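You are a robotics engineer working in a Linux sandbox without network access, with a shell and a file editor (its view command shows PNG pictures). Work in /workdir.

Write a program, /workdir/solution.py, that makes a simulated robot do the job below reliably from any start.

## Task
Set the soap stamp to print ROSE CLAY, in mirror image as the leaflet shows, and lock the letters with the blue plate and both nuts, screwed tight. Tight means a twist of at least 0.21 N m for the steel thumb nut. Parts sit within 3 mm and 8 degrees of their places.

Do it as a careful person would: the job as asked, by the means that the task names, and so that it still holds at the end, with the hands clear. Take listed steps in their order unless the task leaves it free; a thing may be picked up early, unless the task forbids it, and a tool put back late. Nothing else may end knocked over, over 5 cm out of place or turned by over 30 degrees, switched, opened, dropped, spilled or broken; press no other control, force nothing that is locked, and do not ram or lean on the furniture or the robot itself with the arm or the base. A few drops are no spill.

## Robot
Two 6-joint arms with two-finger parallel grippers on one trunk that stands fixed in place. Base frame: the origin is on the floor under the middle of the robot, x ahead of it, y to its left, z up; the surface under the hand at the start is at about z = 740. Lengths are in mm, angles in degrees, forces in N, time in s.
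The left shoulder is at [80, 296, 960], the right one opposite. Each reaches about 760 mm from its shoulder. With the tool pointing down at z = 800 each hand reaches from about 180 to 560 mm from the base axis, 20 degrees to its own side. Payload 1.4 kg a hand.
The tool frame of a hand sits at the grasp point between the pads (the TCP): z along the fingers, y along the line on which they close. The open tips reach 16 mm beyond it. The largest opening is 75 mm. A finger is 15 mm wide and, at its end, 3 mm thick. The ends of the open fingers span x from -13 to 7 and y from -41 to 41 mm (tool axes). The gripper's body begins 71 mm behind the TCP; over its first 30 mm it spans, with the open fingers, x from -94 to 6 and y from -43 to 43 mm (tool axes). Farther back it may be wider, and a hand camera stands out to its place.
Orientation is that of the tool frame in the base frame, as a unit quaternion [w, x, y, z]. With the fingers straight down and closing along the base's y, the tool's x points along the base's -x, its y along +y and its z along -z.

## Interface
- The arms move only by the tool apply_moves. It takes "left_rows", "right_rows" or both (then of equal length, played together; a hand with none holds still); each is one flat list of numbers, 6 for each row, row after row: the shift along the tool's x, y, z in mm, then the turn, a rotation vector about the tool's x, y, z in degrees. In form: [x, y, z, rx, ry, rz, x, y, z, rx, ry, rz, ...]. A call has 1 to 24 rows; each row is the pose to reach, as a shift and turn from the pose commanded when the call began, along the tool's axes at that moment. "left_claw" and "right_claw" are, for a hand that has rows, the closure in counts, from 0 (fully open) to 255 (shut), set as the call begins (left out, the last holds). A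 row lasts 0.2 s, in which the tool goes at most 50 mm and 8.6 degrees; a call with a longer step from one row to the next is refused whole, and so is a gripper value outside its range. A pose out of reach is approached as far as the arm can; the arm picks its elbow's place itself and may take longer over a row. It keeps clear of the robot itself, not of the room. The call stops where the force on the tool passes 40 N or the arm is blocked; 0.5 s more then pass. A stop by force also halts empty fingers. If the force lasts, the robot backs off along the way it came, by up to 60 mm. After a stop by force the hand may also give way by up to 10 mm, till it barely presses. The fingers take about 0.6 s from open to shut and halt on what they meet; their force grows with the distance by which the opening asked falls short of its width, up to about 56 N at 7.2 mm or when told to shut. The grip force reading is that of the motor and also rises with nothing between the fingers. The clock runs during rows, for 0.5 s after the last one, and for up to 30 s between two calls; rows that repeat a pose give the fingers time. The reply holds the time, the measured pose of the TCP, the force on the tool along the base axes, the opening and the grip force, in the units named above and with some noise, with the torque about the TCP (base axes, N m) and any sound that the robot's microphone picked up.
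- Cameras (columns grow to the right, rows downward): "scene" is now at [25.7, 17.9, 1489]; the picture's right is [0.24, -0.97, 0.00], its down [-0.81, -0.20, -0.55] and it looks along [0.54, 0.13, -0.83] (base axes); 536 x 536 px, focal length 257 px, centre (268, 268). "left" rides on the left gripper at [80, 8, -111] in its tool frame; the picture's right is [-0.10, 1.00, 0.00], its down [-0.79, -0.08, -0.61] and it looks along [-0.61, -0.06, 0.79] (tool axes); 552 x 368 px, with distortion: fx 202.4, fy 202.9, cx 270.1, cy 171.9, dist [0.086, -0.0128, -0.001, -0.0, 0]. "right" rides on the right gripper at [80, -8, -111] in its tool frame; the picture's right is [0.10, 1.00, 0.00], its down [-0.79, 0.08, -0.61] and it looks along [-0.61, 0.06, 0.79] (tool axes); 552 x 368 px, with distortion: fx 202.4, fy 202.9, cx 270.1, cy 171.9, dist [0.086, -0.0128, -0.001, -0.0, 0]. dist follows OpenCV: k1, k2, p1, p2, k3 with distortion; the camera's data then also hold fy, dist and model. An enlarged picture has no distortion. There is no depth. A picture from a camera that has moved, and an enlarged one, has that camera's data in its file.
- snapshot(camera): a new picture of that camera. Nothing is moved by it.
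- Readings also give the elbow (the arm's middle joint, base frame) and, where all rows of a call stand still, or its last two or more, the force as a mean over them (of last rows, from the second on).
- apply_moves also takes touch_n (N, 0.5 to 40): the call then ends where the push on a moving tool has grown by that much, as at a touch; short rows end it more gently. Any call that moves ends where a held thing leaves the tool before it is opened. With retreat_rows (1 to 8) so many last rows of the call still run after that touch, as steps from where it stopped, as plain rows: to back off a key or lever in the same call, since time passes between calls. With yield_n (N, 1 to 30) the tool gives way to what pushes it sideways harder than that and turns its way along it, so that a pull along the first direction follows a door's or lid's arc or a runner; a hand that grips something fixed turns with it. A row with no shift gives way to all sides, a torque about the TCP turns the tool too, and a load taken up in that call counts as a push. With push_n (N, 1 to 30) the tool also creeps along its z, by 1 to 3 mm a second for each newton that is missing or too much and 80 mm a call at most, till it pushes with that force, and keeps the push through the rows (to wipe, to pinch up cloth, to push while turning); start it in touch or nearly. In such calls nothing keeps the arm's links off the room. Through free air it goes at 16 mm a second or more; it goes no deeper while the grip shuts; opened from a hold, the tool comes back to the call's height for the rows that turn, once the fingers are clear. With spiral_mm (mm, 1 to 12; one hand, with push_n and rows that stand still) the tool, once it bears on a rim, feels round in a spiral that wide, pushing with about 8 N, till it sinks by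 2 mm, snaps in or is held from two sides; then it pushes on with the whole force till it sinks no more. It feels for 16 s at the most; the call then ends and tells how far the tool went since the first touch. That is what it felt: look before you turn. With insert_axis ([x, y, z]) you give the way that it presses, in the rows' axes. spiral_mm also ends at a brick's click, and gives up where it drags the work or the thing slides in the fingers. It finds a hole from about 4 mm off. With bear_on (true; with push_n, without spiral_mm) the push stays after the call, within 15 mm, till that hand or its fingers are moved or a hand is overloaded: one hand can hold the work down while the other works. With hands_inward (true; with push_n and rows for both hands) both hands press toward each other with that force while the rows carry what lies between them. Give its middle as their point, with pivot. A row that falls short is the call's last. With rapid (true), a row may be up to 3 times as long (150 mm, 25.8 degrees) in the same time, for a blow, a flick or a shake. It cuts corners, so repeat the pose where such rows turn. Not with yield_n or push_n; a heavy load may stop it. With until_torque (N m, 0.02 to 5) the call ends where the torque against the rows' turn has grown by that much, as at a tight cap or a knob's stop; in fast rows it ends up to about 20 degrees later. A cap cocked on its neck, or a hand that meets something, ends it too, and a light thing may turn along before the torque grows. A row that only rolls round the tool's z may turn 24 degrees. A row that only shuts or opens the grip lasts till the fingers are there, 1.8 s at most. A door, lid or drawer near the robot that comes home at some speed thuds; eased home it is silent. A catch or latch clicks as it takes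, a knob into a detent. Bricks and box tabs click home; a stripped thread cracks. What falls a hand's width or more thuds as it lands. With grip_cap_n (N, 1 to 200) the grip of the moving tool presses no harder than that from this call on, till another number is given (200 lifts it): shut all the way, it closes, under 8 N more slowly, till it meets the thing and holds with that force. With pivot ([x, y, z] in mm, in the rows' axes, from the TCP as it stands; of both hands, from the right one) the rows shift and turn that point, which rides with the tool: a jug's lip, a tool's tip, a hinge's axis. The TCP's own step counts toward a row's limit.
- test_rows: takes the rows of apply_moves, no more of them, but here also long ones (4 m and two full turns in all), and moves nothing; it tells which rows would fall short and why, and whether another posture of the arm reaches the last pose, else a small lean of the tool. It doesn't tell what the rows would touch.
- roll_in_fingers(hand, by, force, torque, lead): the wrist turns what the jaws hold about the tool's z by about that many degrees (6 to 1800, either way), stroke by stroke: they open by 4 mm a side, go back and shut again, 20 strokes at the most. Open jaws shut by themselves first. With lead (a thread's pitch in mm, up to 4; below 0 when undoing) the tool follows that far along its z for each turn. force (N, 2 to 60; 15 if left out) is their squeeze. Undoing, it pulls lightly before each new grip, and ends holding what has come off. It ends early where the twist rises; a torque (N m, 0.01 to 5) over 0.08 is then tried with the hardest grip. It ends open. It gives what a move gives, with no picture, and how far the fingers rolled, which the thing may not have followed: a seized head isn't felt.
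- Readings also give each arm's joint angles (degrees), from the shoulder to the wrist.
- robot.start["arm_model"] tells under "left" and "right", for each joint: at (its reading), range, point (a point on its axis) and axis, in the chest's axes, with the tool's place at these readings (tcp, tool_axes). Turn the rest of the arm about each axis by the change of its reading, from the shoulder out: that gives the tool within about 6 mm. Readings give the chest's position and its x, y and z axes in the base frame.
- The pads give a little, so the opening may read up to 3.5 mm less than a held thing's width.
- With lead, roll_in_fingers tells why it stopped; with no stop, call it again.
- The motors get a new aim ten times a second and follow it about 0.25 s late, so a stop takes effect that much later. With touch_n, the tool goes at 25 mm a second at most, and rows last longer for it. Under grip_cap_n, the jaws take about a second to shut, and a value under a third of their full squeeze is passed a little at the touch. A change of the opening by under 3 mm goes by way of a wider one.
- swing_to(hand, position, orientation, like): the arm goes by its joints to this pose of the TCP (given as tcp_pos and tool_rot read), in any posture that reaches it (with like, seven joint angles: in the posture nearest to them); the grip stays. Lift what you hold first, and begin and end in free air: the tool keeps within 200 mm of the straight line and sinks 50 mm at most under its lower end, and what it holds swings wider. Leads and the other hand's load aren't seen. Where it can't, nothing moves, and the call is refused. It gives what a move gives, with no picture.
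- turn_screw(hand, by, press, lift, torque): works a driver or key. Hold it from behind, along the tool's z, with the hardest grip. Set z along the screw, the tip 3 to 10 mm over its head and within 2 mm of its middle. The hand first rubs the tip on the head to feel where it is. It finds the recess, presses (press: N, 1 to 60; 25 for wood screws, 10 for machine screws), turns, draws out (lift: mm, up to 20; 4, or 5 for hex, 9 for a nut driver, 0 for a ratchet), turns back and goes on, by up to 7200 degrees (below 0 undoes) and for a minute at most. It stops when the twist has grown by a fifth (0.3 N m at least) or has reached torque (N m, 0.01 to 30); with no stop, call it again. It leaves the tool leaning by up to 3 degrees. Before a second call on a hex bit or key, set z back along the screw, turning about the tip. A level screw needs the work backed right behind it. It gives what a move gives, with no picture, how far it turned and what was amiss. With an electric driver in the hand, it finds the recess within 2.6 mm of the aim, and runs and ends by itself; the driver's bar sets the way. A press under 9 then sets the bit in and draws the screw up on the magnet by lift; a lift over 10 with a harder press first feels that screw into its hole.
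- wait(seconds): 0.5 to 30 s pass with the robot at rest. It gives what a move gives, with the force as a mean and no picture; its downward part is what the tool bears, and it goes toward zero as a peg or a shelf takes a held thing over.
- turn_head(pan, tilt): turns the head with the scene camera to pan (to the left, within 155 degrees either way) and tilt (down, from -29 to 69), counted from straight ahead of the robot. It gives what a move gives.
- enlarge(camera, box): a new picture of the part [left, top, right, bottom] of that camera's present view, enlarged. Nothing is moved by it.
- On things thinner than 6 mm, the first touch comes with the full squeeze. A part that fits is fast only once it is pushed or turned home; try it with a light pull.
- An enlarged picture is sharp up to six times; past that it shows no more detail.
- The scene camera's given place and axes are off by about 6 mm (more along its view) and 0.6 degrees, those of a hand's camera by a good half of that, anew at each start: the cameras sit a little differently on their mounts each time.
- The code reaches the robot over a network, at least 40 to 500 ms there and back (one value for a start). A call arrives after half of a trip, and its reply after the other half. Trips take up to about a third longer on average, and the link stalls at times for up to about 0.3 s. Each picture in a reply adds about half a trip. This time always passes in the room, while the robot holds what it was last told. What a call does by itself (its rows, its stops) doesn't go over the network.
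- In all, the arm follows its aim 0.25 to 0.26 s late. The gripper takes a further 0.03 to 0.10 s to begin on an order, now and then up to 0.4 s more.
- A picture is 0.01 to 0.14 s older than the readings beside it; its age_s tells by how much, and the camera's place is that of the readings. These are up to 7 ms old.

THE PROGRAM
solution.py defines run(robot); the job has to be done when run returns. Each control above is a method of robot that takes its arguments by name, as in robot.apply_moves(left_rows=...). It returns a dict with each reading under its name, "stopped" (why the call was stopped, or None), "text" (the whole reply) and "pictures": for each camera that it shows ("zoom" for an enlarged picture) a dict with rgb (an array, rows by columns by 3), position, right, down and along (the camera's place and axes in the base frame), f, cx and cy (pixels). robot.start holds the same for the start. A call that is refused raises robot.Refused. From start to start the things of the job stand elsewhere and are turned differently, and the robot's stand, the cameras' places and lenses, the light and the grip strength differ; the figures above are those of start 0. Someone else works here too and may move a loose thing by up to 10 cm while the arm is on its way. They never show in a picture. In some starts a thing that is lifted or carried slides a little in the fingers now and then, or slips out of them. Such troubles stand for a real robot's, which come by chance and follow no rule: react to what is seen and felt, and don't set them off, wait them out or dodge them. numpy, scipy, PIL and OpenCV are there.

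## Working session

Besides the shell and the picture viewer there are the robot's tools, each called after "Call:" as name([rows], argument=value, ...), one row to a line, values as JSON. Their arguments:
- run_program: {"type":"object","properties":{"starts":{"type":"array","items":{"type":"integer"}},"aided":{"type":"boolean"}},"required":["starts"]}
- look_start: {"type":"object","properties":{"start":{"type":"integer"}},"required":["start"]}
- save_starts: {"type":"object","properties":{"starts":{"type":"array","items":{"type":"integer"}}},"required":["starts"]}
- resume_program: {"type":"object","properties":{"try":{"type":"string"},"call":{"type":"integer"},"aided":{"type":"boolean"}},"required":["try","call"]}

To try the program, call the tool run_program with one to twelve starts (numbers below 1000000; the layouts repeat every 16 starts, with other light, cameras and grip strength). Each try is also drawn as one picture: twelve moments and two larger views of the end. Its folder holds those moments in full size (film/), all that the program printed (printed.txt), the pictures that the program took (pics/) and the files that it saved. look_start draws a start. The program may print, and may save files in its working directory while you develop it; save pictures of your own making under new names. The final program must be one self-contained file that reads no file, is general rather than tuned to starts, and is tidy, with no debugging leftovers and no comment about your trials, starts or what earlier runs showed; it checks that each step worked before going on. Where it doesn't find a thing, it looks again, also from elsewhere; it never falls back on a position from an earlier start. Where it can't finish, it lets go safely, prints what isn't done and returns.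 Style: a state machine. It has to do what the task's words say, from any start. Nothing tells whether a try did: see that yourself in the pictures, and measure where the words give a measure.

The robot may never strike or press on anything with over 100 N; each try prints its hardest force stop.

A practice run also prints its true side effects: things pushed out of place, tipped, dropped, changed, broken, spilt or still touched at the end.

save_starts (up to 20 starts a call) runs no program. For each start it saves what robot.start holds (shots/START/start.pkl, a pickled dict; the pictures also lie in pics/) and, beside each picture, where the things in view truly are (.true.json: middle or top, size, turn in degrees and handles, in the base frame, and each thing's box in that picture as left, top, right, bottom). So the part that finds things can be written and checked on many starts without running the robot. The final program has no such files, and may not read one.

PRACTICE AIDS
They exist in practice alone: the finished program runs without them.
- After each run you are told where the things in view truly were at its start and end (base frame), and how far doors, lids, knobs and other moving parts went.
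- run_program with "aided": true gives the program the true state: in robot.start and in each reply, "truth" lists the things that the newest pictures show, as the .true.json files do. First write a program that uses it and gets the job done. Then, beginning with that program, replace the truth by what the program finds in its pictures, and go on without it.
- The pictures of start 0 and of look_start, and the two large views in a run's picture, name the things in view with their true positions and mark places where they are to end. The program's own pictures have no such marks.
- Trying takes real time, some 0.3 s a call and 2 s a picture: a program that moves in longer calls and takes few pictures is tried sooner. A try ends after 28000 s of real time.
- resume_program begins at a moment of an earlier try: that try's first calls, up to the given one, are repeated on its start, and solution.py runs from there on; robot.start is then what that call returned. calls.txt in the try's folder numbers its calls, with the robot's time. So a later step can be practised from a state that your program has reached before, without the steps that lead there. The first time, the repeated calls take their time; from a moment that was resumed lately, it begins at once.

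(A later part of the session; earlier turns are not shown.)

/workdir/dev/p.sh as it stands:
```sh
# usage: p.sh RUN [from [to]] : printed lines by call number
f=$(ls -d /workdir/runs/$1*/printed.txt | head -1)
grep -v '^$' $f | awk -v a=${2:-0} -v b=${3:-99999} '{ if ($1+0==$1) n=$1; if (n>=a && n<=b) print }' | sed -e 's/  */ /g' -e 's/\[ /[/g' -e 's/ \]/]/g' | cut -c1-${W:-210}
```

Call:
run_program(starts=[33,37,39,40,45,46], aided=true)

```text
start 33: the program ran to its end; ended at 784 s after 571 calls; force stops 0; side effects: none; picture: runs/026_start33/film.png
truly, at the start (base frame, mm): stamp holder middle [361.0, 149.0, 759.0], turned 162.0 degrees; letter r block middle [667.0, 161.0, 755.0], turned -1.0 degrees; letter o block middle [571.0, 172.0, 755.0], turned 37.0 degrees; letter s block middle [533.0, 85.0, 755.0], turned -54.0 degrees; letter e block middle [547.0, 352.0, 755.0], turned -78.0 degrees; letter c block middle [491.0, 158.0, 755.0], turned -85.0 degrees; letter l block middle [618.0, 52.0, 755.0], turned -103.0 degrees; letter a block middle [491.0, 20.0, 755.0], turned -171.0 degrees; letter y block middle [591.0, 131.0, 755.0], turned -169.0 degrees; keeper plate middle [489.0, -146.0, 759.0], turned -113.0 degrees; steel thumb nut middle [626.0, 9.0, 749.0], turned -102.0 degrees; steel thumb nut middle [645.0, -84.0, 749.0], turned 116.0 degrees; plate rest middle [489.0, -146.0, 748.0], turned -113.0 degrees; letter k block middle [468.0, 345.0, 755.0], turned -90.0 degrees; letter t block middle [598.0, 345.0, 755.0], turned -90.0 degrees
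truly, at the end (base frame, mm): stamp holder middle [361.0, 149.0, 759.0], turned 162.0 degrees; letter r block middle [684.0, 88.0, 747.0], turned -60.0 degrees; letter o block middle [346.0, 136.0, 766.0], turned -18.0 degrees; letter s block middle [364.0, 130.0, 766.0], turned 162.0 degrees; letter e block middle [382.0, 124.0, 766.0], turned 162.0 degrees; letter c block middle [339.0, 174.0, 766.0], turned 162.0 degrees; letter l block middle [357.0, 168.0, 766.0], turned 162.0 degrees; letter a block middle [374.0, 162.0, 766.0], turned 162.0 degrees; letter y block middle [393.0, 156.0, 766.0], turned 161.0 degrees; keeper plate middle [489.0, -146.0, 759.0], turned -113.0 degrees; steel thumb nut middle [626.0, 9.0, 749.0], turned -102.0 degrees; steel thumb nut middle [645.0, -84.0, 749.0], turned 116.0 degrees; letter k block middle [473.0, 345.0, 755.0], turned -90.0 degrees; letter t block middle [598.0, 345.0, 755.0], turned -90.0 degrees

start 37: the program ran to its end; ended at 806 s after 764 calls; force stops 0; side effects: none; picture: runs/026_start37/film.png
truly, at the start (base frame, mm): stamp holder middle [423.0, -98.0, 759.0], turned -18.0 degrees; letter r block middle [449.0, 106.0, 755.0], turned -7.0 degrees; letter o block middle [642.0, 429.0, 755.0], turned 156.0 degrees; letter s block middle [537.0, 115.0, 755.0], turned 79.0 degrees; letter e block middle [628.0, 199.0, 755.0], turned 27.0 degrees; letter c block middle [568.0, 256.0, 755.0], turned -11.0 degrees; letter l block middle [615.0, 268.0, 755.0], turned 166.0 degrees; letter a block middle [522.0, 315.0, 755.0], turned -159.0 degrees; letter y block middle [502.0, 73.0, 755.0], turned -161.0 degrees; keeper plate middle [624.0, -56.0, 759.0], turned -105.0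 degrees; steel thumb nut middle [522.0, 174.0, 749.0], turned -115.0 degrees; steel thumb nut middle [380.0, -203.0, 749.0], turned 149.0 degrees; letter k block middle [468.0, 345.0, 755.0], turned -90.0 degrees; plate rest middle [624.0, -56.0, 748.0], turned -105.0 degrees; letter t block middle [598.0, 345.0, 755.0], turned -90.0 degrees
truly, at the end (base frame, mm): stamp holder middle [423.0, -97.0, 759.0], turned -18.0 degrees; letter r block middle [455.0, -90.0, 766.0], turned -18.0 degrees; letter o block middle [437.0, -84.0, 766.0], turned 162.0 degrees; letter s block middle [419.0, -79.0, 766.0], turned -18.0 degrees; letter e block middle [401.0, -72.0, 766.0], turned -18.0 degrees; letter c block middle [473.0, 244.0, 749.0], turned -74.0 degrees; letter l block middle [615.0, 268.0, 755.0], turned 166.0 degrees; letter a block middle [522.0, 315.0, 755.0], turned -159.0 degrees; letter y block middle [502.0, 73.0, 755.0], turned -161.0 degrees; keeper plate middle [624.0, -56.0, 759.0], turned -105.0 degrees; steel thumb nut middle [522.0, 174.0, 749.0], turned -115.0 degrees; steel thumb nut middle [380.0, -203.0, 749.0], turned 149.0 degrees; letter k block middle [468.0, 345.0, 755.0], turned -90.0 degrees; letter t block middle [598.0, 345.0, 755.0], turned -90.0 degrees

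start 39: the program ran to its end; ended at 1110 s after 531 calls; force stops 0; side effects: none; picture: runs/026_start39/film.png
truly, at the start (base frame, mm): stamp holder middle [289.0, 150.0, 759.0], turned 88.0 degrees; letter r block middle [628.0, 168.0, 755.0], turned -140.0 degrees; letter o block middle [380.0, -26.0, 755.0], turned 119.0 degrees; letter s block middle [648.0, -17.0, 755.0], turned -3.0 degrees; letter e block middle [491.0, 10.0, 755.0], turned 107.0 degrees; letter c block middle [545.0, 438.0, 755.0], turned -2.0 degrees; letter l block middle [561.0, -31.0, 755.0], turned -136.0 degrees; letter a block middle [435.0, 203.0, 755.0], turned 149.0 degrees; letter y block middle [578.0, 32.0, 755.0], turned -9.0 degrees; keeper plate middle [481.0, -127.0, 759.0], turned -72.0 degrees; steel thumb nut middle [481.0, 180.0, 749.0], turned -28.0 degrees; steel thumb nut middle [538.0, 142.0, 749.0], turned 102.0 degrees; plate rest middle [481.0, -127.0, 748.0], turned -72.0 degrees; letter k block middle [468.0, 345.0, 755.0], turned -90.0 degrees; letter t block middle [598.0, 345.0, 755.0], turned -90.0 degrees
truly, at the end (base frame, mm): stamp holder middle [288.0, 150.0, 759.0], turned 89.0 degrees; letter r block middle [272.0, 179.0, 766.0], turned 89.0 degrees; letter o block middle [272.0, 160.0, 766.0], turned 89.0 degrees; letter s block middle [271.0, 141.0, 766.0], turned 89.0 degrees; letter c block middle [306.0, 178.0, 766.0], turned 89.0 degrees; letter l block middle [306.0, 159.0, 766.0], turned 89.0 degrees; letter a block middle [305.0, 140.0, 766.0], turned 89.0 degrees; letter y block middle [304.0, 121.0, 766.0], turned 88.0 degrees; keeper plate middle [289.0, 149.0, 766.0], turned -91.0 degrees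; steel thumb nut middle [286.0, 78.0, 778.0], turned 3.0 degrees; steel thumb nut middle [290.0, 222.0, 778.0], turned 158.0 degrees; letter k block middle [468.0, 345.0, 755.0], turned -90.0 degrees; letter t block middle [598.0, 345.0, 755.0], turned -90.0 degrees

start 40: the program ran to its end; ended at 891 s after 794 calls; force stops 0; side effects: none; picture: runs/026_start40/film.png
truly, at the start (base frame, mm): stamp holder middle [449.0, -121.0, 759.0], turned 65.0 degrees; letter r block middle [697.0, 307.0, 755.0], turned -123.0 degrees; letter o block middle [439.0, 163.0, 755.0], turned 97.0 degrees; letter s block middle [472.0, 119.0, 755.0], turned -125.0 degrees; letter e block middle [607.0, 195.0, 755.0], turned -69.0 degrees; letter c block middle [537.0, 305.0, 755.0], turned 166.0 degrees; letter l block middle [348.0, 35.0, 755.0], turned 44.0 degrees; letter a block middle [550.0, 123.0, 755.0], turned 121.0 degrees; letter y block middle [596.0, 139.0, 755.0], turned -145.0 degrees; keeper plate middle [581.0, -199.0, 759.0], turned -92.0 degrees; steel thumb nut middle [485.0, -343.0, 749.0], turned 54.0 degrees; steel thumb nut middle [562.0, -61.0, 749.0], turned -42.0 degrees; letter k block middle [468.0, 295.0, 755.0], turned -90.0 degrees; plate rest middle [581.0, -199.0, 748.0], turned -92.0 degrees; letter t block middle [598.0, 295.0, 755.0], turned -90.0 degrees
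truly, at the end (base frame, mm): stamp holder middle [449.0, -121.0, 759.0], turned 65.0 degrees; letter r block middle [543.0, -125.0, 749.0], turned 18.0 degrees; letter o block middle [437.0, -105.0, 766.0], turned 64.0 degrees; letter s block middle [429.0, -122.0, 766.0], turned 64.0 degrees; letter e block middle [421.0, -139.0, 766.0], turned 65.0 degrees; letter c block middle [476.0, -102.0, 766.0], turned 65.0 degrees; letter l block middle [468.0, -119.0, 766.0], turned 65.0 degrees; letter a block middle [460.0, -136.0, 766.0], turned 65.0 degrees; letter y block middle [452.0, -154.0, 766.0], turned 65.0 degrees; keeper plate middle [581.0, -199.0, 759.0], turned -92.0 degrees; steel thumb nut middle [485.0, -343.0, 749.0], turned 54.0 degrees; steel thumb nut middle [562.0, -61.0, 749.0], turned -42.0 degrees; letter k block middle [468.0, 295.0, 755.0], turned -90.0 degrees; letter t block middle [598.0, 295.0, 755.0], turned -90.0 degrees

start 45: the program ran to its end; ended at 365 s after 382 calls; force stops 0; side effects: none; picture: runs/026_start45/film.png
truly, at the start (base frame, mm): stamp holder middle [322.0, -101.0, 759.0], turned 172.0 degrees; letter r block middle [445.0, 101.0, 755.0], turned 21.0 degrees; letter o block middle [645.0, 74.0, 755.0], turned 29.0 degrees; letter s block middle [467.0, 64.0, 755.0], turned 108.0 degrees; letter e block middle [606.0, 276.0, 755.0], turned 150.0 degrees; letter c block middle [492.0, 118.0, 755.0], turned -103.0 degrees; letter l block middle [537.0, 247.0, 755.0], turned 65.0 degrees; letter a block middle [562.0, 377.0, 755.0], turned -145.0 degrees; letter y block middle [711.0, 352.0, 755.0], turned 60.0 degrees; keeper plate middle [573.0, 10.0, 759.0], turned -82.0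 degrees; steel thumb nut middle [416.0, 45.0, 749.0], turned -140.0 degrees; steel thumb nut middle [467.0, 209.0, 749.0], turned 11.0 degrees; letter k block middle [468.0, 345.0, 755.0], turned -90.0 degrees; plate rest middle [573.0, 10.0, 748.0], turned -82.0 degrees; letter t block middle [598.0, 345.0, 755.0], turned -90.0 degrees
truly, at the end (base frame, mm): stamp holder middle [322.0, -101.0, 759.0], turned 172.0 degrees; letter r block middle [445.0, 101.0, 755.0], turned 21.0 degrees; letter o block middle [645.0, 74.0, 755.0], turned 29.0 degrees; letter s block middle [467.0, 64.0, 755.0], turned 108.0 degrees; letter e block middle [606.0, 276.0, 755.0], turned 150.0 degrees; letter c block middle [492.0, 118.0, 755.0], turned -103.0 degrees; letter l block middle [537.0, 247.0, 755.0], turned 65.0 degrees; letter a block middle [562.0, 377.0, 755.0], turned -145.0 degrees; letter y block middle [711.0, 352.0, 755.0], turned 60.0 degrees; keeper plate middle [573.0, 10.0, 759.0], turned -82.0 degrees; steel thumb nut middle [416.0, 45.0, 749.0], turned -140.0 degrees; steel thumb nut middle [467.0, 209.0, 749.0], turned 11.0 degrees; letter k block middle [468.0, 345.0, 755.0], turned -90.0 degrees; letter t block middle [598.0, 345.0, 755.0], turned -90.0 degrees

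start 46: the program ran to its end; ended at 477 s after 381 calls; force stops 0; side effects: none; picture: runs/026_start46/film.png
truly, at the start (base frame, mm): stamp holder middle [457.0, 39.0, 759.0], turned 90.0 degrees; letter r block middle [531.0, 167.0, 755.0], turned 85.0 degrees; letter o block middle [623.0, 47.0, 755.0], turned 53.0 degrees; letter s block middle [590.0, -48.0, 755.0], turned -179.0 degrees; letter e block middle [648.0, 96.0, 755.0], turned 51.0 degrees; letter c block middle [674.0, 37.0, 755.0], turned 6.0 degrees; letter l block middle [491.0, 201.0, 755.0], turned -83.0 degrees; letter a block middle [430.0, 249.0, 755.0], turned -151.0 degrees; letter y block middle [356.0, 100.0, 755.0], turned 52.0 degrees; keeper plate middle [545.0, -194.0, 759.0], turned -65.0 degrees; steel thumb nut middle [644.0, -123.0, 749.0], turned -15.0 degrees; steel thumb nut middle [362.0, -223.0, 749.0], turned 131.0 degrees; letter k block middle [468.0, 295.0, 755.0], turned -90.0 degrees; plate rest middle [545.0, -194.0, 748.0], turned -65.0 degrees; letter t block middle [598.0, 295.0, 755.0], turned -90.0 degrees
truly, at the end (base frame, mm): stamp holder middle [403.0, 22.0, 759.0], turned 60.0 degrees; letter r block middle [411.0, 32.0, 779.0], turned 85.0 degrees; letter o block middle [623.0, 47.0, 755.0], turned 53.0 degrees; letter s block middle [590.0, -48.0, 755.0], turned -179.0 degrees; letter e block middle [648.0, 96.0, 755.0], turned 51.0 degrees; letter c block middle [674.0, 37.0, 755.0], turned 6.0 degrees; letter l block middle [491.0, 201.0, 755.0], turned -83.0 degrees; letter a block middle [430.0, 249.0, 755.0], turned -151.0 degrees; letter y block middle [356.0, 100.0, 755.0], turned 52.0 degrees; keeper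 plate middle [545.0, -194.0, 759.0], turned -65.0 degrees; steel thumb nut middle [644.0, -123.0, 749.0], turned -15.0 degrees; steel thumb nut middle [362.0, -223.0, 749.0], turned 131.0 degrees; letter k block middle [468.0, 295.0, 755.0], turned -90.0 degrees; letter t block middle [598.0, 295.0, 755.0], turned -90.0 degrees
```

```bash
cd /workdir && ls && ls tries 2>/dev/null | tail -20; wc -l src/*.py; cat dev/mk.sh; cat dev/sum.sh; cat dev/q.sh
```

```text
dev
pics
runs
shots
solution.py
src
start0
    81 src/a_geom.py
   235 src/b_vision.py
   116 src/c_parts.py
   321 src/d_arm.py
   186 src/e_find.py
   426 src/f_plan.py
   130 src/g_stock.py
   545 src/h_job.py
  2040 total
cd /workdir; cat src/a_*.py dev/devhead.py src/[b-y]_*.py dev/devtail.py > solution.py; python3 -c "import ast;ast.parse(open('/workdir/solution.py').read())"; python3 -m pyflakes solution.py 2>/dev/null | head
# usage: sum.sh RUN : moves and troubles
sh /workdir/dev/p.sh $1 $2 $3 | awk '/MOVE/{printf "%s:%s/%s/t%.0f%s ", $1,$3=="nut"?"nut"$4:$3, substr($3=="nut"?$5:$4,1,1), $3=="nut"?$8:$7, ($0 ~ /None/)?"":">T"; next} /SUNK/{gsub(/[][]/,""); printf "(%.0f,%.0f,%.0f) ",$3,$4,$5; next} /STATE drag/{printf "%s:DRAG ",$1; next} /STATE survey/{printf "%s:SURVEY ",$1; next} /STATE tighten/{printf "%s:TIGHTEN ",$1; next} /^[A-Za-z]/{print "\n   !! " substr($0,1,110); next}'; echo
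sh /workdir/dev/p.sh $1 $2 $3 | grep -v 'letter [ROSECLAY] .*brass\|innov\|STATE\|refit' | sed "s/{'stops so far.*//" | cut -c1-${W:-175}
```

```bash
cd /workdir && cat src/h_job.py
```

```text
# ---------------------------------------------------------------- the job

TRAVEL_HEIGHT, LOOK_HEIGHT = 852.0, 790.0
PARKING = ((250, 480, 960), (150, 560, 960))
TIGHT_TORQUE, NUT_GRIP, NUT_OPENING = 0.3, 30, 42
MOST_TROUBLES, MOST_ATTEMPTS, MOST_VAIN_LOOKS = 12, 12, 5


class Job:
    """The state machine. Each state is a method that checks its own outcome and returns the next state;
    a Trouble leads to recover, and from there to a new survey of the table."""

    def __init__(self, robot):
        self.link = Link(robot)
        self.arms = [Arm(self.link, name) for name in ('left', 'right')]
        self.parts, self.snug, self.tight, self.setbacks = {}, set(), set(), []
        self.arm = self.part = self.move = self.way = self.drag_plan = self.hold = None
        self.troubles = self.vain_looks = 0
        self.surveyed = False
        self.attempts = collections.Counter()

    def run(self):
        state = self.survey
        while state:
            say('STATE', state.__name__, self.part and self.part.name); snap(self, state)  # DEV
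            try:
                state = state()
            except (Trouble, self.link.robot.Refused) as trouble:
                print(f'{state.__name__}: {trouble}')
                self.troubles += 1
                endings = {self.give_up: self.withdraw, self.withdraw: None}
                state = endings.get(state, self.recover if self.troubles < MOST_TROUBLES else self.give_up)

    # ------------------------------------------------------------ what is known

    @property
    def H(self):
        return self.parts['holder'].T

    def undone(self):
        """The names of the parts that are not yet in their places, in the order of the job."""
        def done(part):
            return part is not None and part.seat is not None and (part.kind != 'nut' or part.seat[0, 3] in self.tight)
        return [name for name in (*WORDS, 'plate', *NUTS) if not done(self.parts.get(name))]

    def missing(self):
        return [name for name in ('holder', *WORDS, 'plate', *NUTS) if name not in self.parts]

    def strays(self):
        """The loose parts that lie on the holder, the highest first."""
        loose = [part for part in self.parts.values() if part.seat is None and part.kind in GRIPS
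                 and part.corners[:, 2].min() > TABLE + 6 and self.parts['holder'].covers(part.corners.mean(0), 4)]
        return sorted(loose, key=lambda part: -part.corners[:, 2].max())

    def due(self):
        """The parts whose turn it is, in the order in which they are best taken."""
        undone = self.undone()
        names = [name for name in undone if name in WORDS] or (['plate'] if 'plate' in undone else undone)
        return [self.parts[name] for name in names if name in self.parts]

    def planner(self, holder=None, keep_free=()):
        return Planner(self.arms, self.part, list(self.parts.values()), self.H if holder is None else holder,
                       self.setbacks, keep_free)

    def as_held(self):
        return Move(0.0, self.arm, Grasp(0.0, None, self.hold, GRIPS[self.part.kind].openings[0]), None)

    def seat(self, seat):
        self.part.seat, self.part.T, self.hold = seat, self.H @ seat, None

    # ------------------------------------------------------------ looking

    def locate(self, part, reach, shape, points):
        """A picture from the hand and the part's fit in it, looked for within this reach of its known place."""
        arm = self.arm
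        sight = part.place - (arm.tool @ arm.mount)[:3, 3]
        view = arm.look(part.corners if points is None else carry(part.T, points), 3 + reach * arm.lens[0] / norm(sight))
        if self.hold is not None:
            cover_up(view, Part('held', self.part.kind, arm.tool @ self.hold))
        pixels = reach * view.f / norm(sight)
        turnable = part.kind != 'nut' or not part.upright
        guesses = [shift(*(unit(sight) * reach * deep)) @ about(part.place, turn(Z, reach * turned * turnable)) @ part.T
                   for deep in (0, -.5, .5) for turned in (0, -.2, .2)]
        found = search_edges(view, shape, guesses, pixels, max(1.5, pixels / 25))
        if not found:
            return view, Fit(part.T, 0.0, 0, np.zeros((6, 6)))
        for other in self.parts.values():
            on_it = part.kind == 'holder' and other.seat is not None
            before_it = norm(other.place - view.camera[:3, 3]) < norm(sight) and other.corners[:, 2].max() > part.place[2] + 3
            if other is not part and other.kind != 'plate' * on_it and (on_it or before_it) \
                    and not (other is self.part and self.hold is not None):
                cover_up(view, Part('other', other.kind, found[0][1] @ inv(part.T) @ other.T))
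        spread = [reach] * 3 + [4, 4, .01 if part.kind == 'nut' else 4]
        fits = [fit_edges([view], shape, T, spread, prior=part.T) for _, T, _ in found[:4]]
        return view, max(fits, key=lambda fit: fit.support * np.sqrt(fit.count))

    def glimpse(self, part, reaches, shape, points):
        """The first picture in which the part is found, and its fit there."""
        for reach in reaches:
            view, fit = self.locate(part, reach, shape, points)
            say('sight', part.name, reach, fit.support, fit.count, twist(inv(part.T) @ fit.T))  # DEV
            steep = unit(view.camera[:3, 3] - carry(fit.T, 30 * Z)) @ fit.T[:3, 2] > 0.55
            readable = part.kind == 'block' and part.upright and steep
            if fit.support > (0.5 if self.arm.errors.seen else 0.65) and fit.count > 20 \
                    and (not readable or shows_letter(view, fit.T, part.name, least=0.35)):
                return view, fit
        return None, None

    def sight(self, part, reaches=(15, 40), shape=None, points=None):
        """Look at a part from where the hand is, and put right its pose and the arm's errors.
        What is seen amiss is looked at again, since the hand or the part may still be moving."""
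        arm, expected, shape = self.arm, part.place, shape or part.shape
        for allowed in (8, 2, 2, 3):
            view, fit = self.glimpse(part, reaches, shape, points)
            place = np.zeros(3) if fit is None else fit.T[:3, 3]
            if norm(place - expected) < allowed:
                break
            expected = place
            self.link('wait', seconds=1.0)
        if fit is None:
            raise Trouble(f'{part.name} is not where it was')
        if tilt_of(part.T) < 0.01:
            moved = norm(fit.T[:2, 3] - part.T[:2, 3]) - 8 if arm.errors.seen else 0.0
            across = max(moved, 2.0 if part.kind == 'holder' else 3.0)
            arm.learn(fit, part.T, [across, across, .5, .3, .3, 99 if part.kind == 'nut' else across / 2])
            start, view.camera = arm.tool @ arm.mount @ inv(view.camera) @ fit.T, arm.tool @ arm.mount
            fit = fit_edges([view], shape, start, [2, 2, .25, .1, .1, .01 if part.kind == 'nut' else 2],
                            prior=levelled(start, part.place[2]), reaches=(4, 2.5, 2))
            fit.T = levelled(fit.T, part.place[2])
            say('   refit', fit.support, twist(inv(part.T) @ fit.T), 'errors', arm.errors.at(arm.reading), true_note(self, part, fit.T))  # DEV
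        part.T = fit.T
        for other in self.parts.values():
            if other.seat is not None:
                other.T = self.H @ other.seat
        return view

    def sight_holder(self, reaches=(8, 30)):
        covered = 'plate' in self.parts and self.parts['plate'].seat is not None
        return self.sight(self.parts['holder'], reaches, SHAPES['covered' if covered else 'holder'],
                          None if covered else corners((-70, -38, HOLDER_TOP), (70, 38, HOLDER_TOP)))

    def holding(self):
        return abs(self.arm.opening - GRIPS[self.part.kind].width) < (5.5 if self.part.kind == 'block' else 3)

    def check_hold(self):
        """Make sure that the part is still in the jaws, and see how it sits there now."""
        arm, shape = self.arm, self.part.shape
        if not self.holding():
            raise Trouble(f'{self.part.name} is not in the jaws')
        T, across = arm.tool @ self.hold, np.abs(self.hold[1, :3])
        view = arm.look(Part('held', self.part.kind, T).corners, 12)
        pad, axis = carry(arm.tool, PAD * Z), arm.tool[:3, 1]
        guesses = [about(pad, turn(axis, a)) @ T for a in (0, -6, 6, -14, 14)]
        found = search_edges(view, shape, guesses, 9 * view.f / norm(pad - view.camera[:3, 3]), 2.0)
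        spread = np.r_[4 - 3.3 * across, 1 + 7 * across] * np.r_[np.ones(5), .01 if self.part.kind == 'nut' else 1]
        fits = [fit_edges([view], shape, start, spread, prior=T) for start in [T] + [f[1] for f in found[:2]]]
        fit = max(fits, key=lambda fit: fit.support + 0.03 * (fit is fits[0]))
        say('held', self.part.name, fit.support, fit.count, twist(inv(T) @ fit.T), 'open', arm.opening)  # DEV
        if fit.support > 0.35:
            self.hold = inv(arm.tool) @ fit.T

    # ------------------------------------------------------------ the arms

    def park(self, arm, station=0):
        if arm.parked_at != station:
            x, y, z = PARKING[station]
            empty = arm is not self.arm or self.hold is None
            arm.travel(shift(x, y * arm.side, z) @ downward(0), TRAVEL_HEIGHT + 30, rest=1, opening=75 if empty else None)
            arm.parked_at = station
            if empty and not arm.fingers_found:
                arm.find_fingers()

    def use(self, arm):
        """Clear the way for this arm; the first time, let it take its bearings from a large part."""
        for other in self.arms:
            if other is not arm and other.parked_at is None:
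                self.park(other)
        self.arm, self.surveyed = arm, False
        if not arm.errors.seen:
            marks = [part for part in self.parts.values()
                     if part.kind == 'holder' or (part.kind == 'plate' and part.seat is None)]
            mark = min(marks, key=lambda part: distance(arm.side, part.place) - 60 * (part.kind == 'holder'))
            out = (mark.place - (60, 300 * arm.side, 0)) * (1, 1, 0)
            above = mark.place - unit(out) * max(15.0, norm(out) - 520)
            arm.travel(shift(*above[:2], 865) @ downward(np.degrees(np.arctan2(out[1], out[0])), 20), TRAVEL_HEIGHT + 20)
            self.sight_holder((45,)) if mark.kind == 'holder' else self.sight(mark, (45,))

    def release(self, opening, height):
        self.arm.slacken()
        self.arm.rise(height, opening)
        self.hold = None

    # ------------------------------------------------------------ states

    def survey(self):
        """Take stock of the table with the scene camera, the hands out of its way."""
        for arm in self.arms:
            self.park(arm, self.vain_looks % len(PARKING))
        view, held = overview(self.link), None if self.hold is None else self.part.name
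        for arm in self.arms:
            view.hide(carry(arm.tool, corners((-105, -45, -170), (100, 45, 45))))
        found = take_stock(view, self.parts, held)
        say('SURVEY', stock_note(self, found))  # DEV
        self.parts, self.surveyed = {**found, held: self.part} if held else found or self.parts, True
        if found and not self.missing():
            self.vain_looks = 0
            return self.decide
        print('not seen:', ', '.join(self.missing() if found else ['holder']))
        self.vain_looks += 1
        if not found:
            return self.survey if self.vain_looks < MOST_VAIN_LOOKS else self.give_up
        return self.decide if held else self.survey if self.vain_looks % 2 else self.search

    def search(self):
        """Look over the table with the hands' cameras for what the scene camera does not show."""
        for (x, tilt), y in itertools.product(((290, 0), (470, 10), (650, 30)), (410, 80, -250)):
            if set(self.missing()) <= {'plate'}:
                break
            arm = self.arms[y < 0]
            self.use(arm)
            tool = shift(x + 30, y, TABLE) @ downward(0, tilt) @ shift(z=-190)
            arm.travel(arm.raised(tool, 0), TRAVEL_HEIGHT, opening=0)
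            view = arm.look(corners((x - 100, y - 170, TABLE), (x + 100, y + 170, TABLE)))
            self.parts.update(loose_parts(view, self.parts, None))
            say('SEARCH', x, y, view.f, self.missing())  # DEV
        return self.decide

    def decide(self):
        """Choose the next step, and the arm and the grasp for it."""
        if not self.undone():
            return self.withdraw
        if self.hold is not None:
            return self.start_move(self.plan_move([self.as_held()]))
        if overreach(self.H, WORK_REACH) > 0 and not self.strays():
            return self.choose_drag([self.parts[name] for name in self.undone() if name in self.parts])
        if not self.due() and not self.strays():
            return self.survey if self.vain_looks < MOST_VAIN_LOOKS else self.give_up
        for self.part in self.strays() or self.due():
            if self.part.kind == 'plate' and not (self.attempts['plate'] or self.surveyed):
                return self.survey
            if self.part.kind == 'block' and 'plate' not in self.undone():
                self.parts['plate'].seat = None
                return self.decide
            if self.part.seat is not None:
                return self.tighten
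            move = self.plan_move(self.planner().picks())
            if move.arm:
                break
        return self.start_move(move)

    def choose_drag(self, movable):
        drag = self.drag_plan = plan_drag(self.arms, self.parts['holder'], list(self.parts.values()), movable)
        if drag is None:
            raise Trouble('the holder is out of reach and cannot be drawn nearer')
        if not drag.blockers:
            return self.drag
        self.part = drag.blockers[0]
        planner = self.planner(drag.poses[-1], [carry(T, SOLIDS['holder'][0]) for T in drag.poses])
        return self.start_move(planner.by_the_table(planner.picks()))

    def plan_move(self, picks):
        """To its place on the holder if the part's turn has come, else to the table."""
        others = [part for part in self.strays() if part is not self.part]
        ready = self.part in self.due() and self.part.upright and not others and overreach(self.H, WORK_REACH) <= 0
        return self.planner().best(picks) if ready else self.planner().by_the_table(picks)

    def start_move(self, move):
        self.attempts[self.part.name] += 1
        if move.arm is None or self.attempts[self.part.name] > MOST_ATTEMPTS:
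            raise Trouble(f'no way found to move {self.part.name}')
        say('MOVE', self.part.name, move.arm.name, move.cost, 'tilt', tilt_in(move.grasp.hold), None if move.spot is None else twist(move.spot))  # DEV
        self.move = move
        return self.pick if self.hold is None else self.deliver

    def pick(self):
        part, (_, arm, grasp, _), before = self.part, self.move, self.part.T
        self.use(arm)
        if part.T is not before:
            return self.decide
        hover = shift(z=max(LOOK_HEIGHT, part.corners[:, 2].max() + 15) - lowest(grasp.tool)) @ grasp.tool
        arm.travel(arm.raised(grasp.tool, min(hover[2, 3], grasp.tool[2, 3] + 48)), TRAVEL_HEIGHT, opening=grasp.opening)
        self.sight(part)
        tool = part.T @ inv(before) @ grasp.tool
        if norm(twist(inv(before) @ part.T)) > 8 or norm(tool[:2, 3] - arm.tool[:2, 3]) > 14:
            return self.decide
        if arm.descend(tool) > 7:
            raise Trouble(f'the hand does not get down to {part.name}')
        if lowest(tool) < TABLE + 1:
            arm.touch_down()
        hold = inv(untwist(twist(inv(tool) @ arm.tool) * (1, 0, 1, 0, 1, 0))) @ grasp.hold
        arm.rise(TRAVEL_HEIGHT, 0, grip_cap_n=200)
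        self.hold = hold
        if not self.holding():
            raise Trouble(f'the jaws have missed {part.name}')
        return self.deliver

    def deliver(self):
        """Go on with the part in the jaws, to the table or to the holder."""
        if self.move.spot is not None:
            return self.set_down
        self.way = self.planner().way(self.arm, self.hold)
        if self.way.cost == np.inf:
            return self.decide
        return {'block': self.set_letter, 'plate': self.set_plate, 'nut': self.start_nut}[self.part.kind]

    def set_down(self):
        arm, part, spot = self.arm, self.part, self.move.spot
        self.use(arm)
        tool = setting(part.kind, self.hold, spot)
        if tool is not None:
            arm.travel(arm.raised(tool, tool[2, 3] + 40), TRAVEL_HEIGHT)
            self.check_hold()
            tool = setting(part.kind, self.hold, spot)
        if tool is None:
            return self.decide
        if arm.descend(shift(z=2) @ tool, tolerance=4) > 12:
            raise Trouble(f'{part.name} does not get down to the table')
        arm.touch_down()
        say('TOUCH', twist(inv(tool) @ arm.tool))  # DEV
        fallen, part.T = not part.upright, levelled(arm.tool @ inv(tool) @ shift(*spot[:3, 3]), spot[2, 3]) @ pose(axes=spot[:3, :3])
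        self.release(self.move.grasp.opening, arm.aim[2, 3] + 45)
        if fallen:
            return self.survey
        self.sight(part)
        return self.decide

    def first_pose(self):
        return self.H @ self.way.steps[0].pose @ inv(self.hold)

    def go_in(self, aside):
        """Look at the part and at the holder from a little aside, then follow the way; the part's pose from its seat."""
        arm = self.arm
        self.use(arm)
        for _ in range(3):
            arm.travel(self.H @ shift(*aside) @ inv(self.H) @ self.first_pose(), TRAVEL_HEIGHT + 10)
            self.check_hold()
            before = self.H
            self.sight_holder((12, 40))
            if norm(twist(inv(before) @ self.H)) < 10:
                break
        arm.descend(self.first_pose(), tolerance=99)
        if self.part.kind != 'plate':
            self.sight_holder()
        say('   hover', hover_note(self))  # DEV
        lag = shift(*arm.lag * (.5, .5, 0))
        arm.play([pressing(arm.side, lag @ arm.reading_for(self.H @ P @ inv(self.hold)), self.H[:3, :3] @ force)
                  for P, force in self.way.steps[1:]])
        say('SUNK', twist(self.off_seat()))  # DEV
        return self.off_seat()

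    def off_seat(self):
        return inv(self.H @ self.way.seat) @ self.arm.tool @ self.hold

    def back_out(self):
        """The part has not gone in: lift it out, to try another way."""
        self.setbacks.append((self.arm, self.first_pose()))
        self.arm.slacken()
        self.arm.rise(self.arm.reading[2, 3] + 35)
        return self.decide

    def set_letter(self):
        arm, part, off = self.arm, self.part, self.go_in((0, 0, 22))
        if off[2, 3] > 6 or norm(off[:2, 3]) > 9 or not self.holding():
            return self.back_out
        self.release(22, arm.reading[2, 3] + 50)
        self.seat(self.way.seat)
        if not shows_letter(self.sight_holder(), part.T, part.name, slack=2, least=0.45):
            raise Trouble(f'{part.name} is not seen in its pocket')
        return self.decide

    def set_plate(self):
        low_side = np.sign(self.way.steps[0].pose[1, 2])
        if self.go_in((0, -60 * low_side, 20))[2, 3] > 5 or not self.holding():
            return self.back_out
        self.release(72, self.arm.reading[2, 3] + 45)
        self.seat(self.way.seat)
        return self.press_plate

    def press_plate(self):
        """Rub the plate home over the feet of the studs, with the shut fingers between the rows of letters."""
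        def tip(half, tilt):
            return self.H @ shift(z=HOLDER_TOP + PLATE_TOP) @ downward(half, tilt) @ shift(z=-15.5)

        _, arm, half, tilt = min(((strain(arm, tip(half, tilt)) + tilt / 20 + 2 * (arm is not self.arm), arm, half, tilt)
                                  for arm in self.arms for half in (0, 180) for tilt in (0, 10, 20, 30, 40)),
                                 key=lambda option: option[0])
        self.use(arm)
        arm.travel(arm.raised(tip(half, tilt), tip(half, tilt)[2, 3] + 30), arm.aim[2, 3], opening=0)
        self.sight_holder((12, 40))
        arm.descend(shift(z=5) @ tip(half, tilt), tolerance=3)
        rubs = [4.5 * np.sin(a) * way for way in (Y, X, X) for a in np.arange(1, 8) * 2 * np.pi / 7]
        forces = [down * Z for down in (1.5, 0, -1.5, -3, -4.5)] + [self.H[:3, :3] @ rub - 6 * Z for rub in rubs]
        arm.play([pressing(arm.side, arm.reading_for(tip(half, tilt)), force) for force in forces])
        say('PRESSED', twist(inv(tip(half, tilt)) @ arm.tool))  # DEV
        arm.slacken()
        arm.rise(arm.reading[2, 3] + 50)
        view = self.sight_holder()
        say('   plate height', plate_height(view, self.H))  # DEV
        return self.decide

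    def start_nut(self):
        """A nut that has caught on its thread does not follow a light pull up and outward."""
        arm = self.arm
        self.go_in((0, 0, 14))
        low = arm.reading
        pulled = [pressing(arm.side, low, 5.5 * Z + out * np.sign(self.way.seat[0, 3]) * self.H[:3, 0]) for out in (0, 5)]
        arm.play([pulled[0]] * 3 + arm.line(*pulled, 8) + [pulled[1]] * 2)
        asked, followed = ((T[:3, 3] - low[:3, 3]) * (1, 1, 0) for T in (pulled[1], arm.reading))
        say('PULL', asked, arm.reading[:3, 3] - low[:3, 3], followed @ asked / (asked @ asked), twist(self.off_seat()))  # DEV
        if followed @ asked > 0.45 * (asked @ asked) or norm(self.off_seat()[:2, 3]) > 12 or not self.holding():
            return self.back_out
        arm.play([low] * 2)
        self.release(NUT_OPENING, arm.aim[2, 3] + 35)
        self.seat(self.way.seat)
        return self.tighten

    def tighten(self):
        """Turn the nut down stroke by stroke until it takes the torque."""
        part, options = self.part, []
        for arm, tilt in itertools.product(self.arms, (0, 10, 20, 30)):
            hold = inv(shift(z=14) @ downward(0, tilt) @ shift(z=-PAD))
            start, sweep = stroke(arm, part.place, hold)
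            options.append((sweep - abs(tilt - 8) - 30 * (arm is not self.arm), arm, hold, start, sweep))
        _, arm, hold, start, sweep = max(options, key=lambda option: option[0])
        if sweep < 60:
            raise Trouble('the nut is out of reach')
        self.use(arm)

        def at(angle, up=0.0):
            return flat(*carry(self.H, part.seat[:3, 3] + up * Z), start - angle) @ inv(hold)

        arm.travel(at(0, 35), TRAVEL_HEIGHT, opening=NUT_OPENING)
        self.sight_holder((12, 40))
        if arm.descend(at(0), tolerance=3) > 6:
            raise Trouble('the hand does not get down round the nut')
        angles = np.linspace(0, sweep, int(np.ceil(sweep / 20)) + 1)
        aims, stud = [arm.reading_for(at(a)) for a in angles], part.seat[0, 3]
        for _ in range(int(3000 / sweep)):
            if stud in self.snug:
                if self.takes_torque():
                    self.release(NUT_OPENING, arm.aim[2, 3] + 45)
                    return self.check_nut
                self.snug.remove(stud)
            else:
                reply = arm.play([aims[0]] * 4 + aims[1:], 0, rapid=True, grip_cap_n=NUT_GRIP, until_torque=TIGHT_TORQUE)
                say('STROKE', arm.read('wrist_torque'), twist(inv(self.H @ part.seat) @ arm.tool @ hold))  # DEV
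                if reply['stopped']:
                    self.snug.add(stud)
                elif not self.holding():
                    raise Trouble('the jaws have lost the nut')
            self.tight.clear()
            turned = (start - yaw_of(arm.aim @ hold) + 30) % 360 - 30
            back = [aim for aim, a in zip(aims, angles) if a < turned - 2][::-1] or aims[:1]
            arm.play([arm.aim] * 2 + back + aims[:1], NUT_OPENING, rapid=True)
        raise Trouble('the nut does not get tight')

    def takes_torque(self):
        """Twist a little, slowly and with the hardest grip, and tell whether the nut stands against it."""
        arm, axis = self.arm, self.part.place
        arm.play([arm.aim] * 4, 0, grip_cap_n=200)
        for aim in [about(axis, turn(Z, -angle)) @ arm.reading for angle in (4.5, 7, 9.5)]:
            arm.play([aim] * 3)
            say('TWIST', arm.read('wrist_torque'))  # DEV
            if not self.holding():
                raise Trouble('the jaws have lost the nut')
            if arm.read('wrist_torque')[2] > 0.4:
                return True
        return False

    def check_nut(self):
        """A tight nut has to be down on the plate."""
        view = self.sight_holder()
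        view.free[:] = 1
        T = seated_nut(view, self.H, self.part.seat)
        if T is None or T[2, 3] > self.part.place[2] + 3.5:
            raise Trouble('the nut is not seen down on the plate')
        self.tight.add(self.part.seat[0, 3])
        return self.decide

    def drag(self):
        """Draw the holder nearer by one of its studs."""
        holder, (_, arm, tools, _, _) = self.parts['holder'], self.drag_plan
        before = holder.T
        self.use(arm)
        if holder.T is not before:
            return self.decide
        self.attempts['holder'] += 1
        if self.attempts['holder'] > 10:
            raise Trouble('the holder does not come nearer')
        arm.travel(arm.raised(tools[0], tools[0][2, 3] + 32), TRAVEL_HEIGHT, opening=30)
        self.sight_holder((15, 40))
        if norm(twist(inv(before) @ holder.T)) > 8:
            return self.decide
        tools = [holder.T @ inv(before) @ tool for tool in tools]
        if arm.descend(tools[0]) > 5:
            raise Trouble('the hand does not get down to the stud')
        arm.play([arm.aim] * 3, 0, grip_cap_n=200)
        goals, pull = [arm.reading_for(tool) for tool in tools], 10 * unit(tools[-1][:3, 3] - tools[0][:3, 3])
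        for stage in [goals[i:i + 4] for i in range(0, len(goals), 4)] + [goals[-1:]] * 2:
            if not 3 < arm.opening < 11:
                raise Trouble('the jaws have lost the stud')
            try:
                arm.play([pressing(arm.side, goal, pull - 2 * Z) for goal in stage + stage[-1:]])
            except Trouble:  # the soft arm has given all that it can; the survey tells how far the holder came
                break
            short = (stage[-1][:3, 3] - arm.reading[:3, 3]) * (1, 1, 0)
            say('DRAG', pull, short, twist(arm.reading @ inv(stage[-1]))[3:], arm.reading[2, 3] - stage[-1][2, 3])  # DEV
            if stage[-1] is goals[-1] and norm(short) < 8:
                break
            pull = pull + 0.16 * short
            pull *= min(1.0, 22 / norm(pull))
        self.release(30, TRAVEL_HEIGHT)
        return self.survey

    def recover(self):
        """Get the hand clear, keeping only what it still holds well, and look at the table anew."""
        arm = self.arm
        if arm is not None and arm.parked_at is None:
            self.setbacks.append((arm, arm.tool))
            if self.hold is not None and not self.holding():
                self.hold = None
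            arm.slacken()
            arm.rise(TRAVEL_HEIGHT, min(75, arm.opening + 10) if self.hold is None else None)
        return self.survey

    def give_up(self):
        """Tell what is left to do, and put down what is held."""
        print('not done:', ', '.join(self.undone()))
        if self.hold is not None:
            self.move = self.planner().by_the_table([self.as_held()])
            if self.move.arm:
                self.set_down()
        return self.withdraw

    def withdraw(self):
        if self.arm is not None and self.arm.parked_at is None:
            self.release(min(75, self.arm.opening + 12), TRAVEL_HEIGHT)
        for arm in self.arms:
            self.park(arm)


def run(robot):
    Job(robot).run()
```

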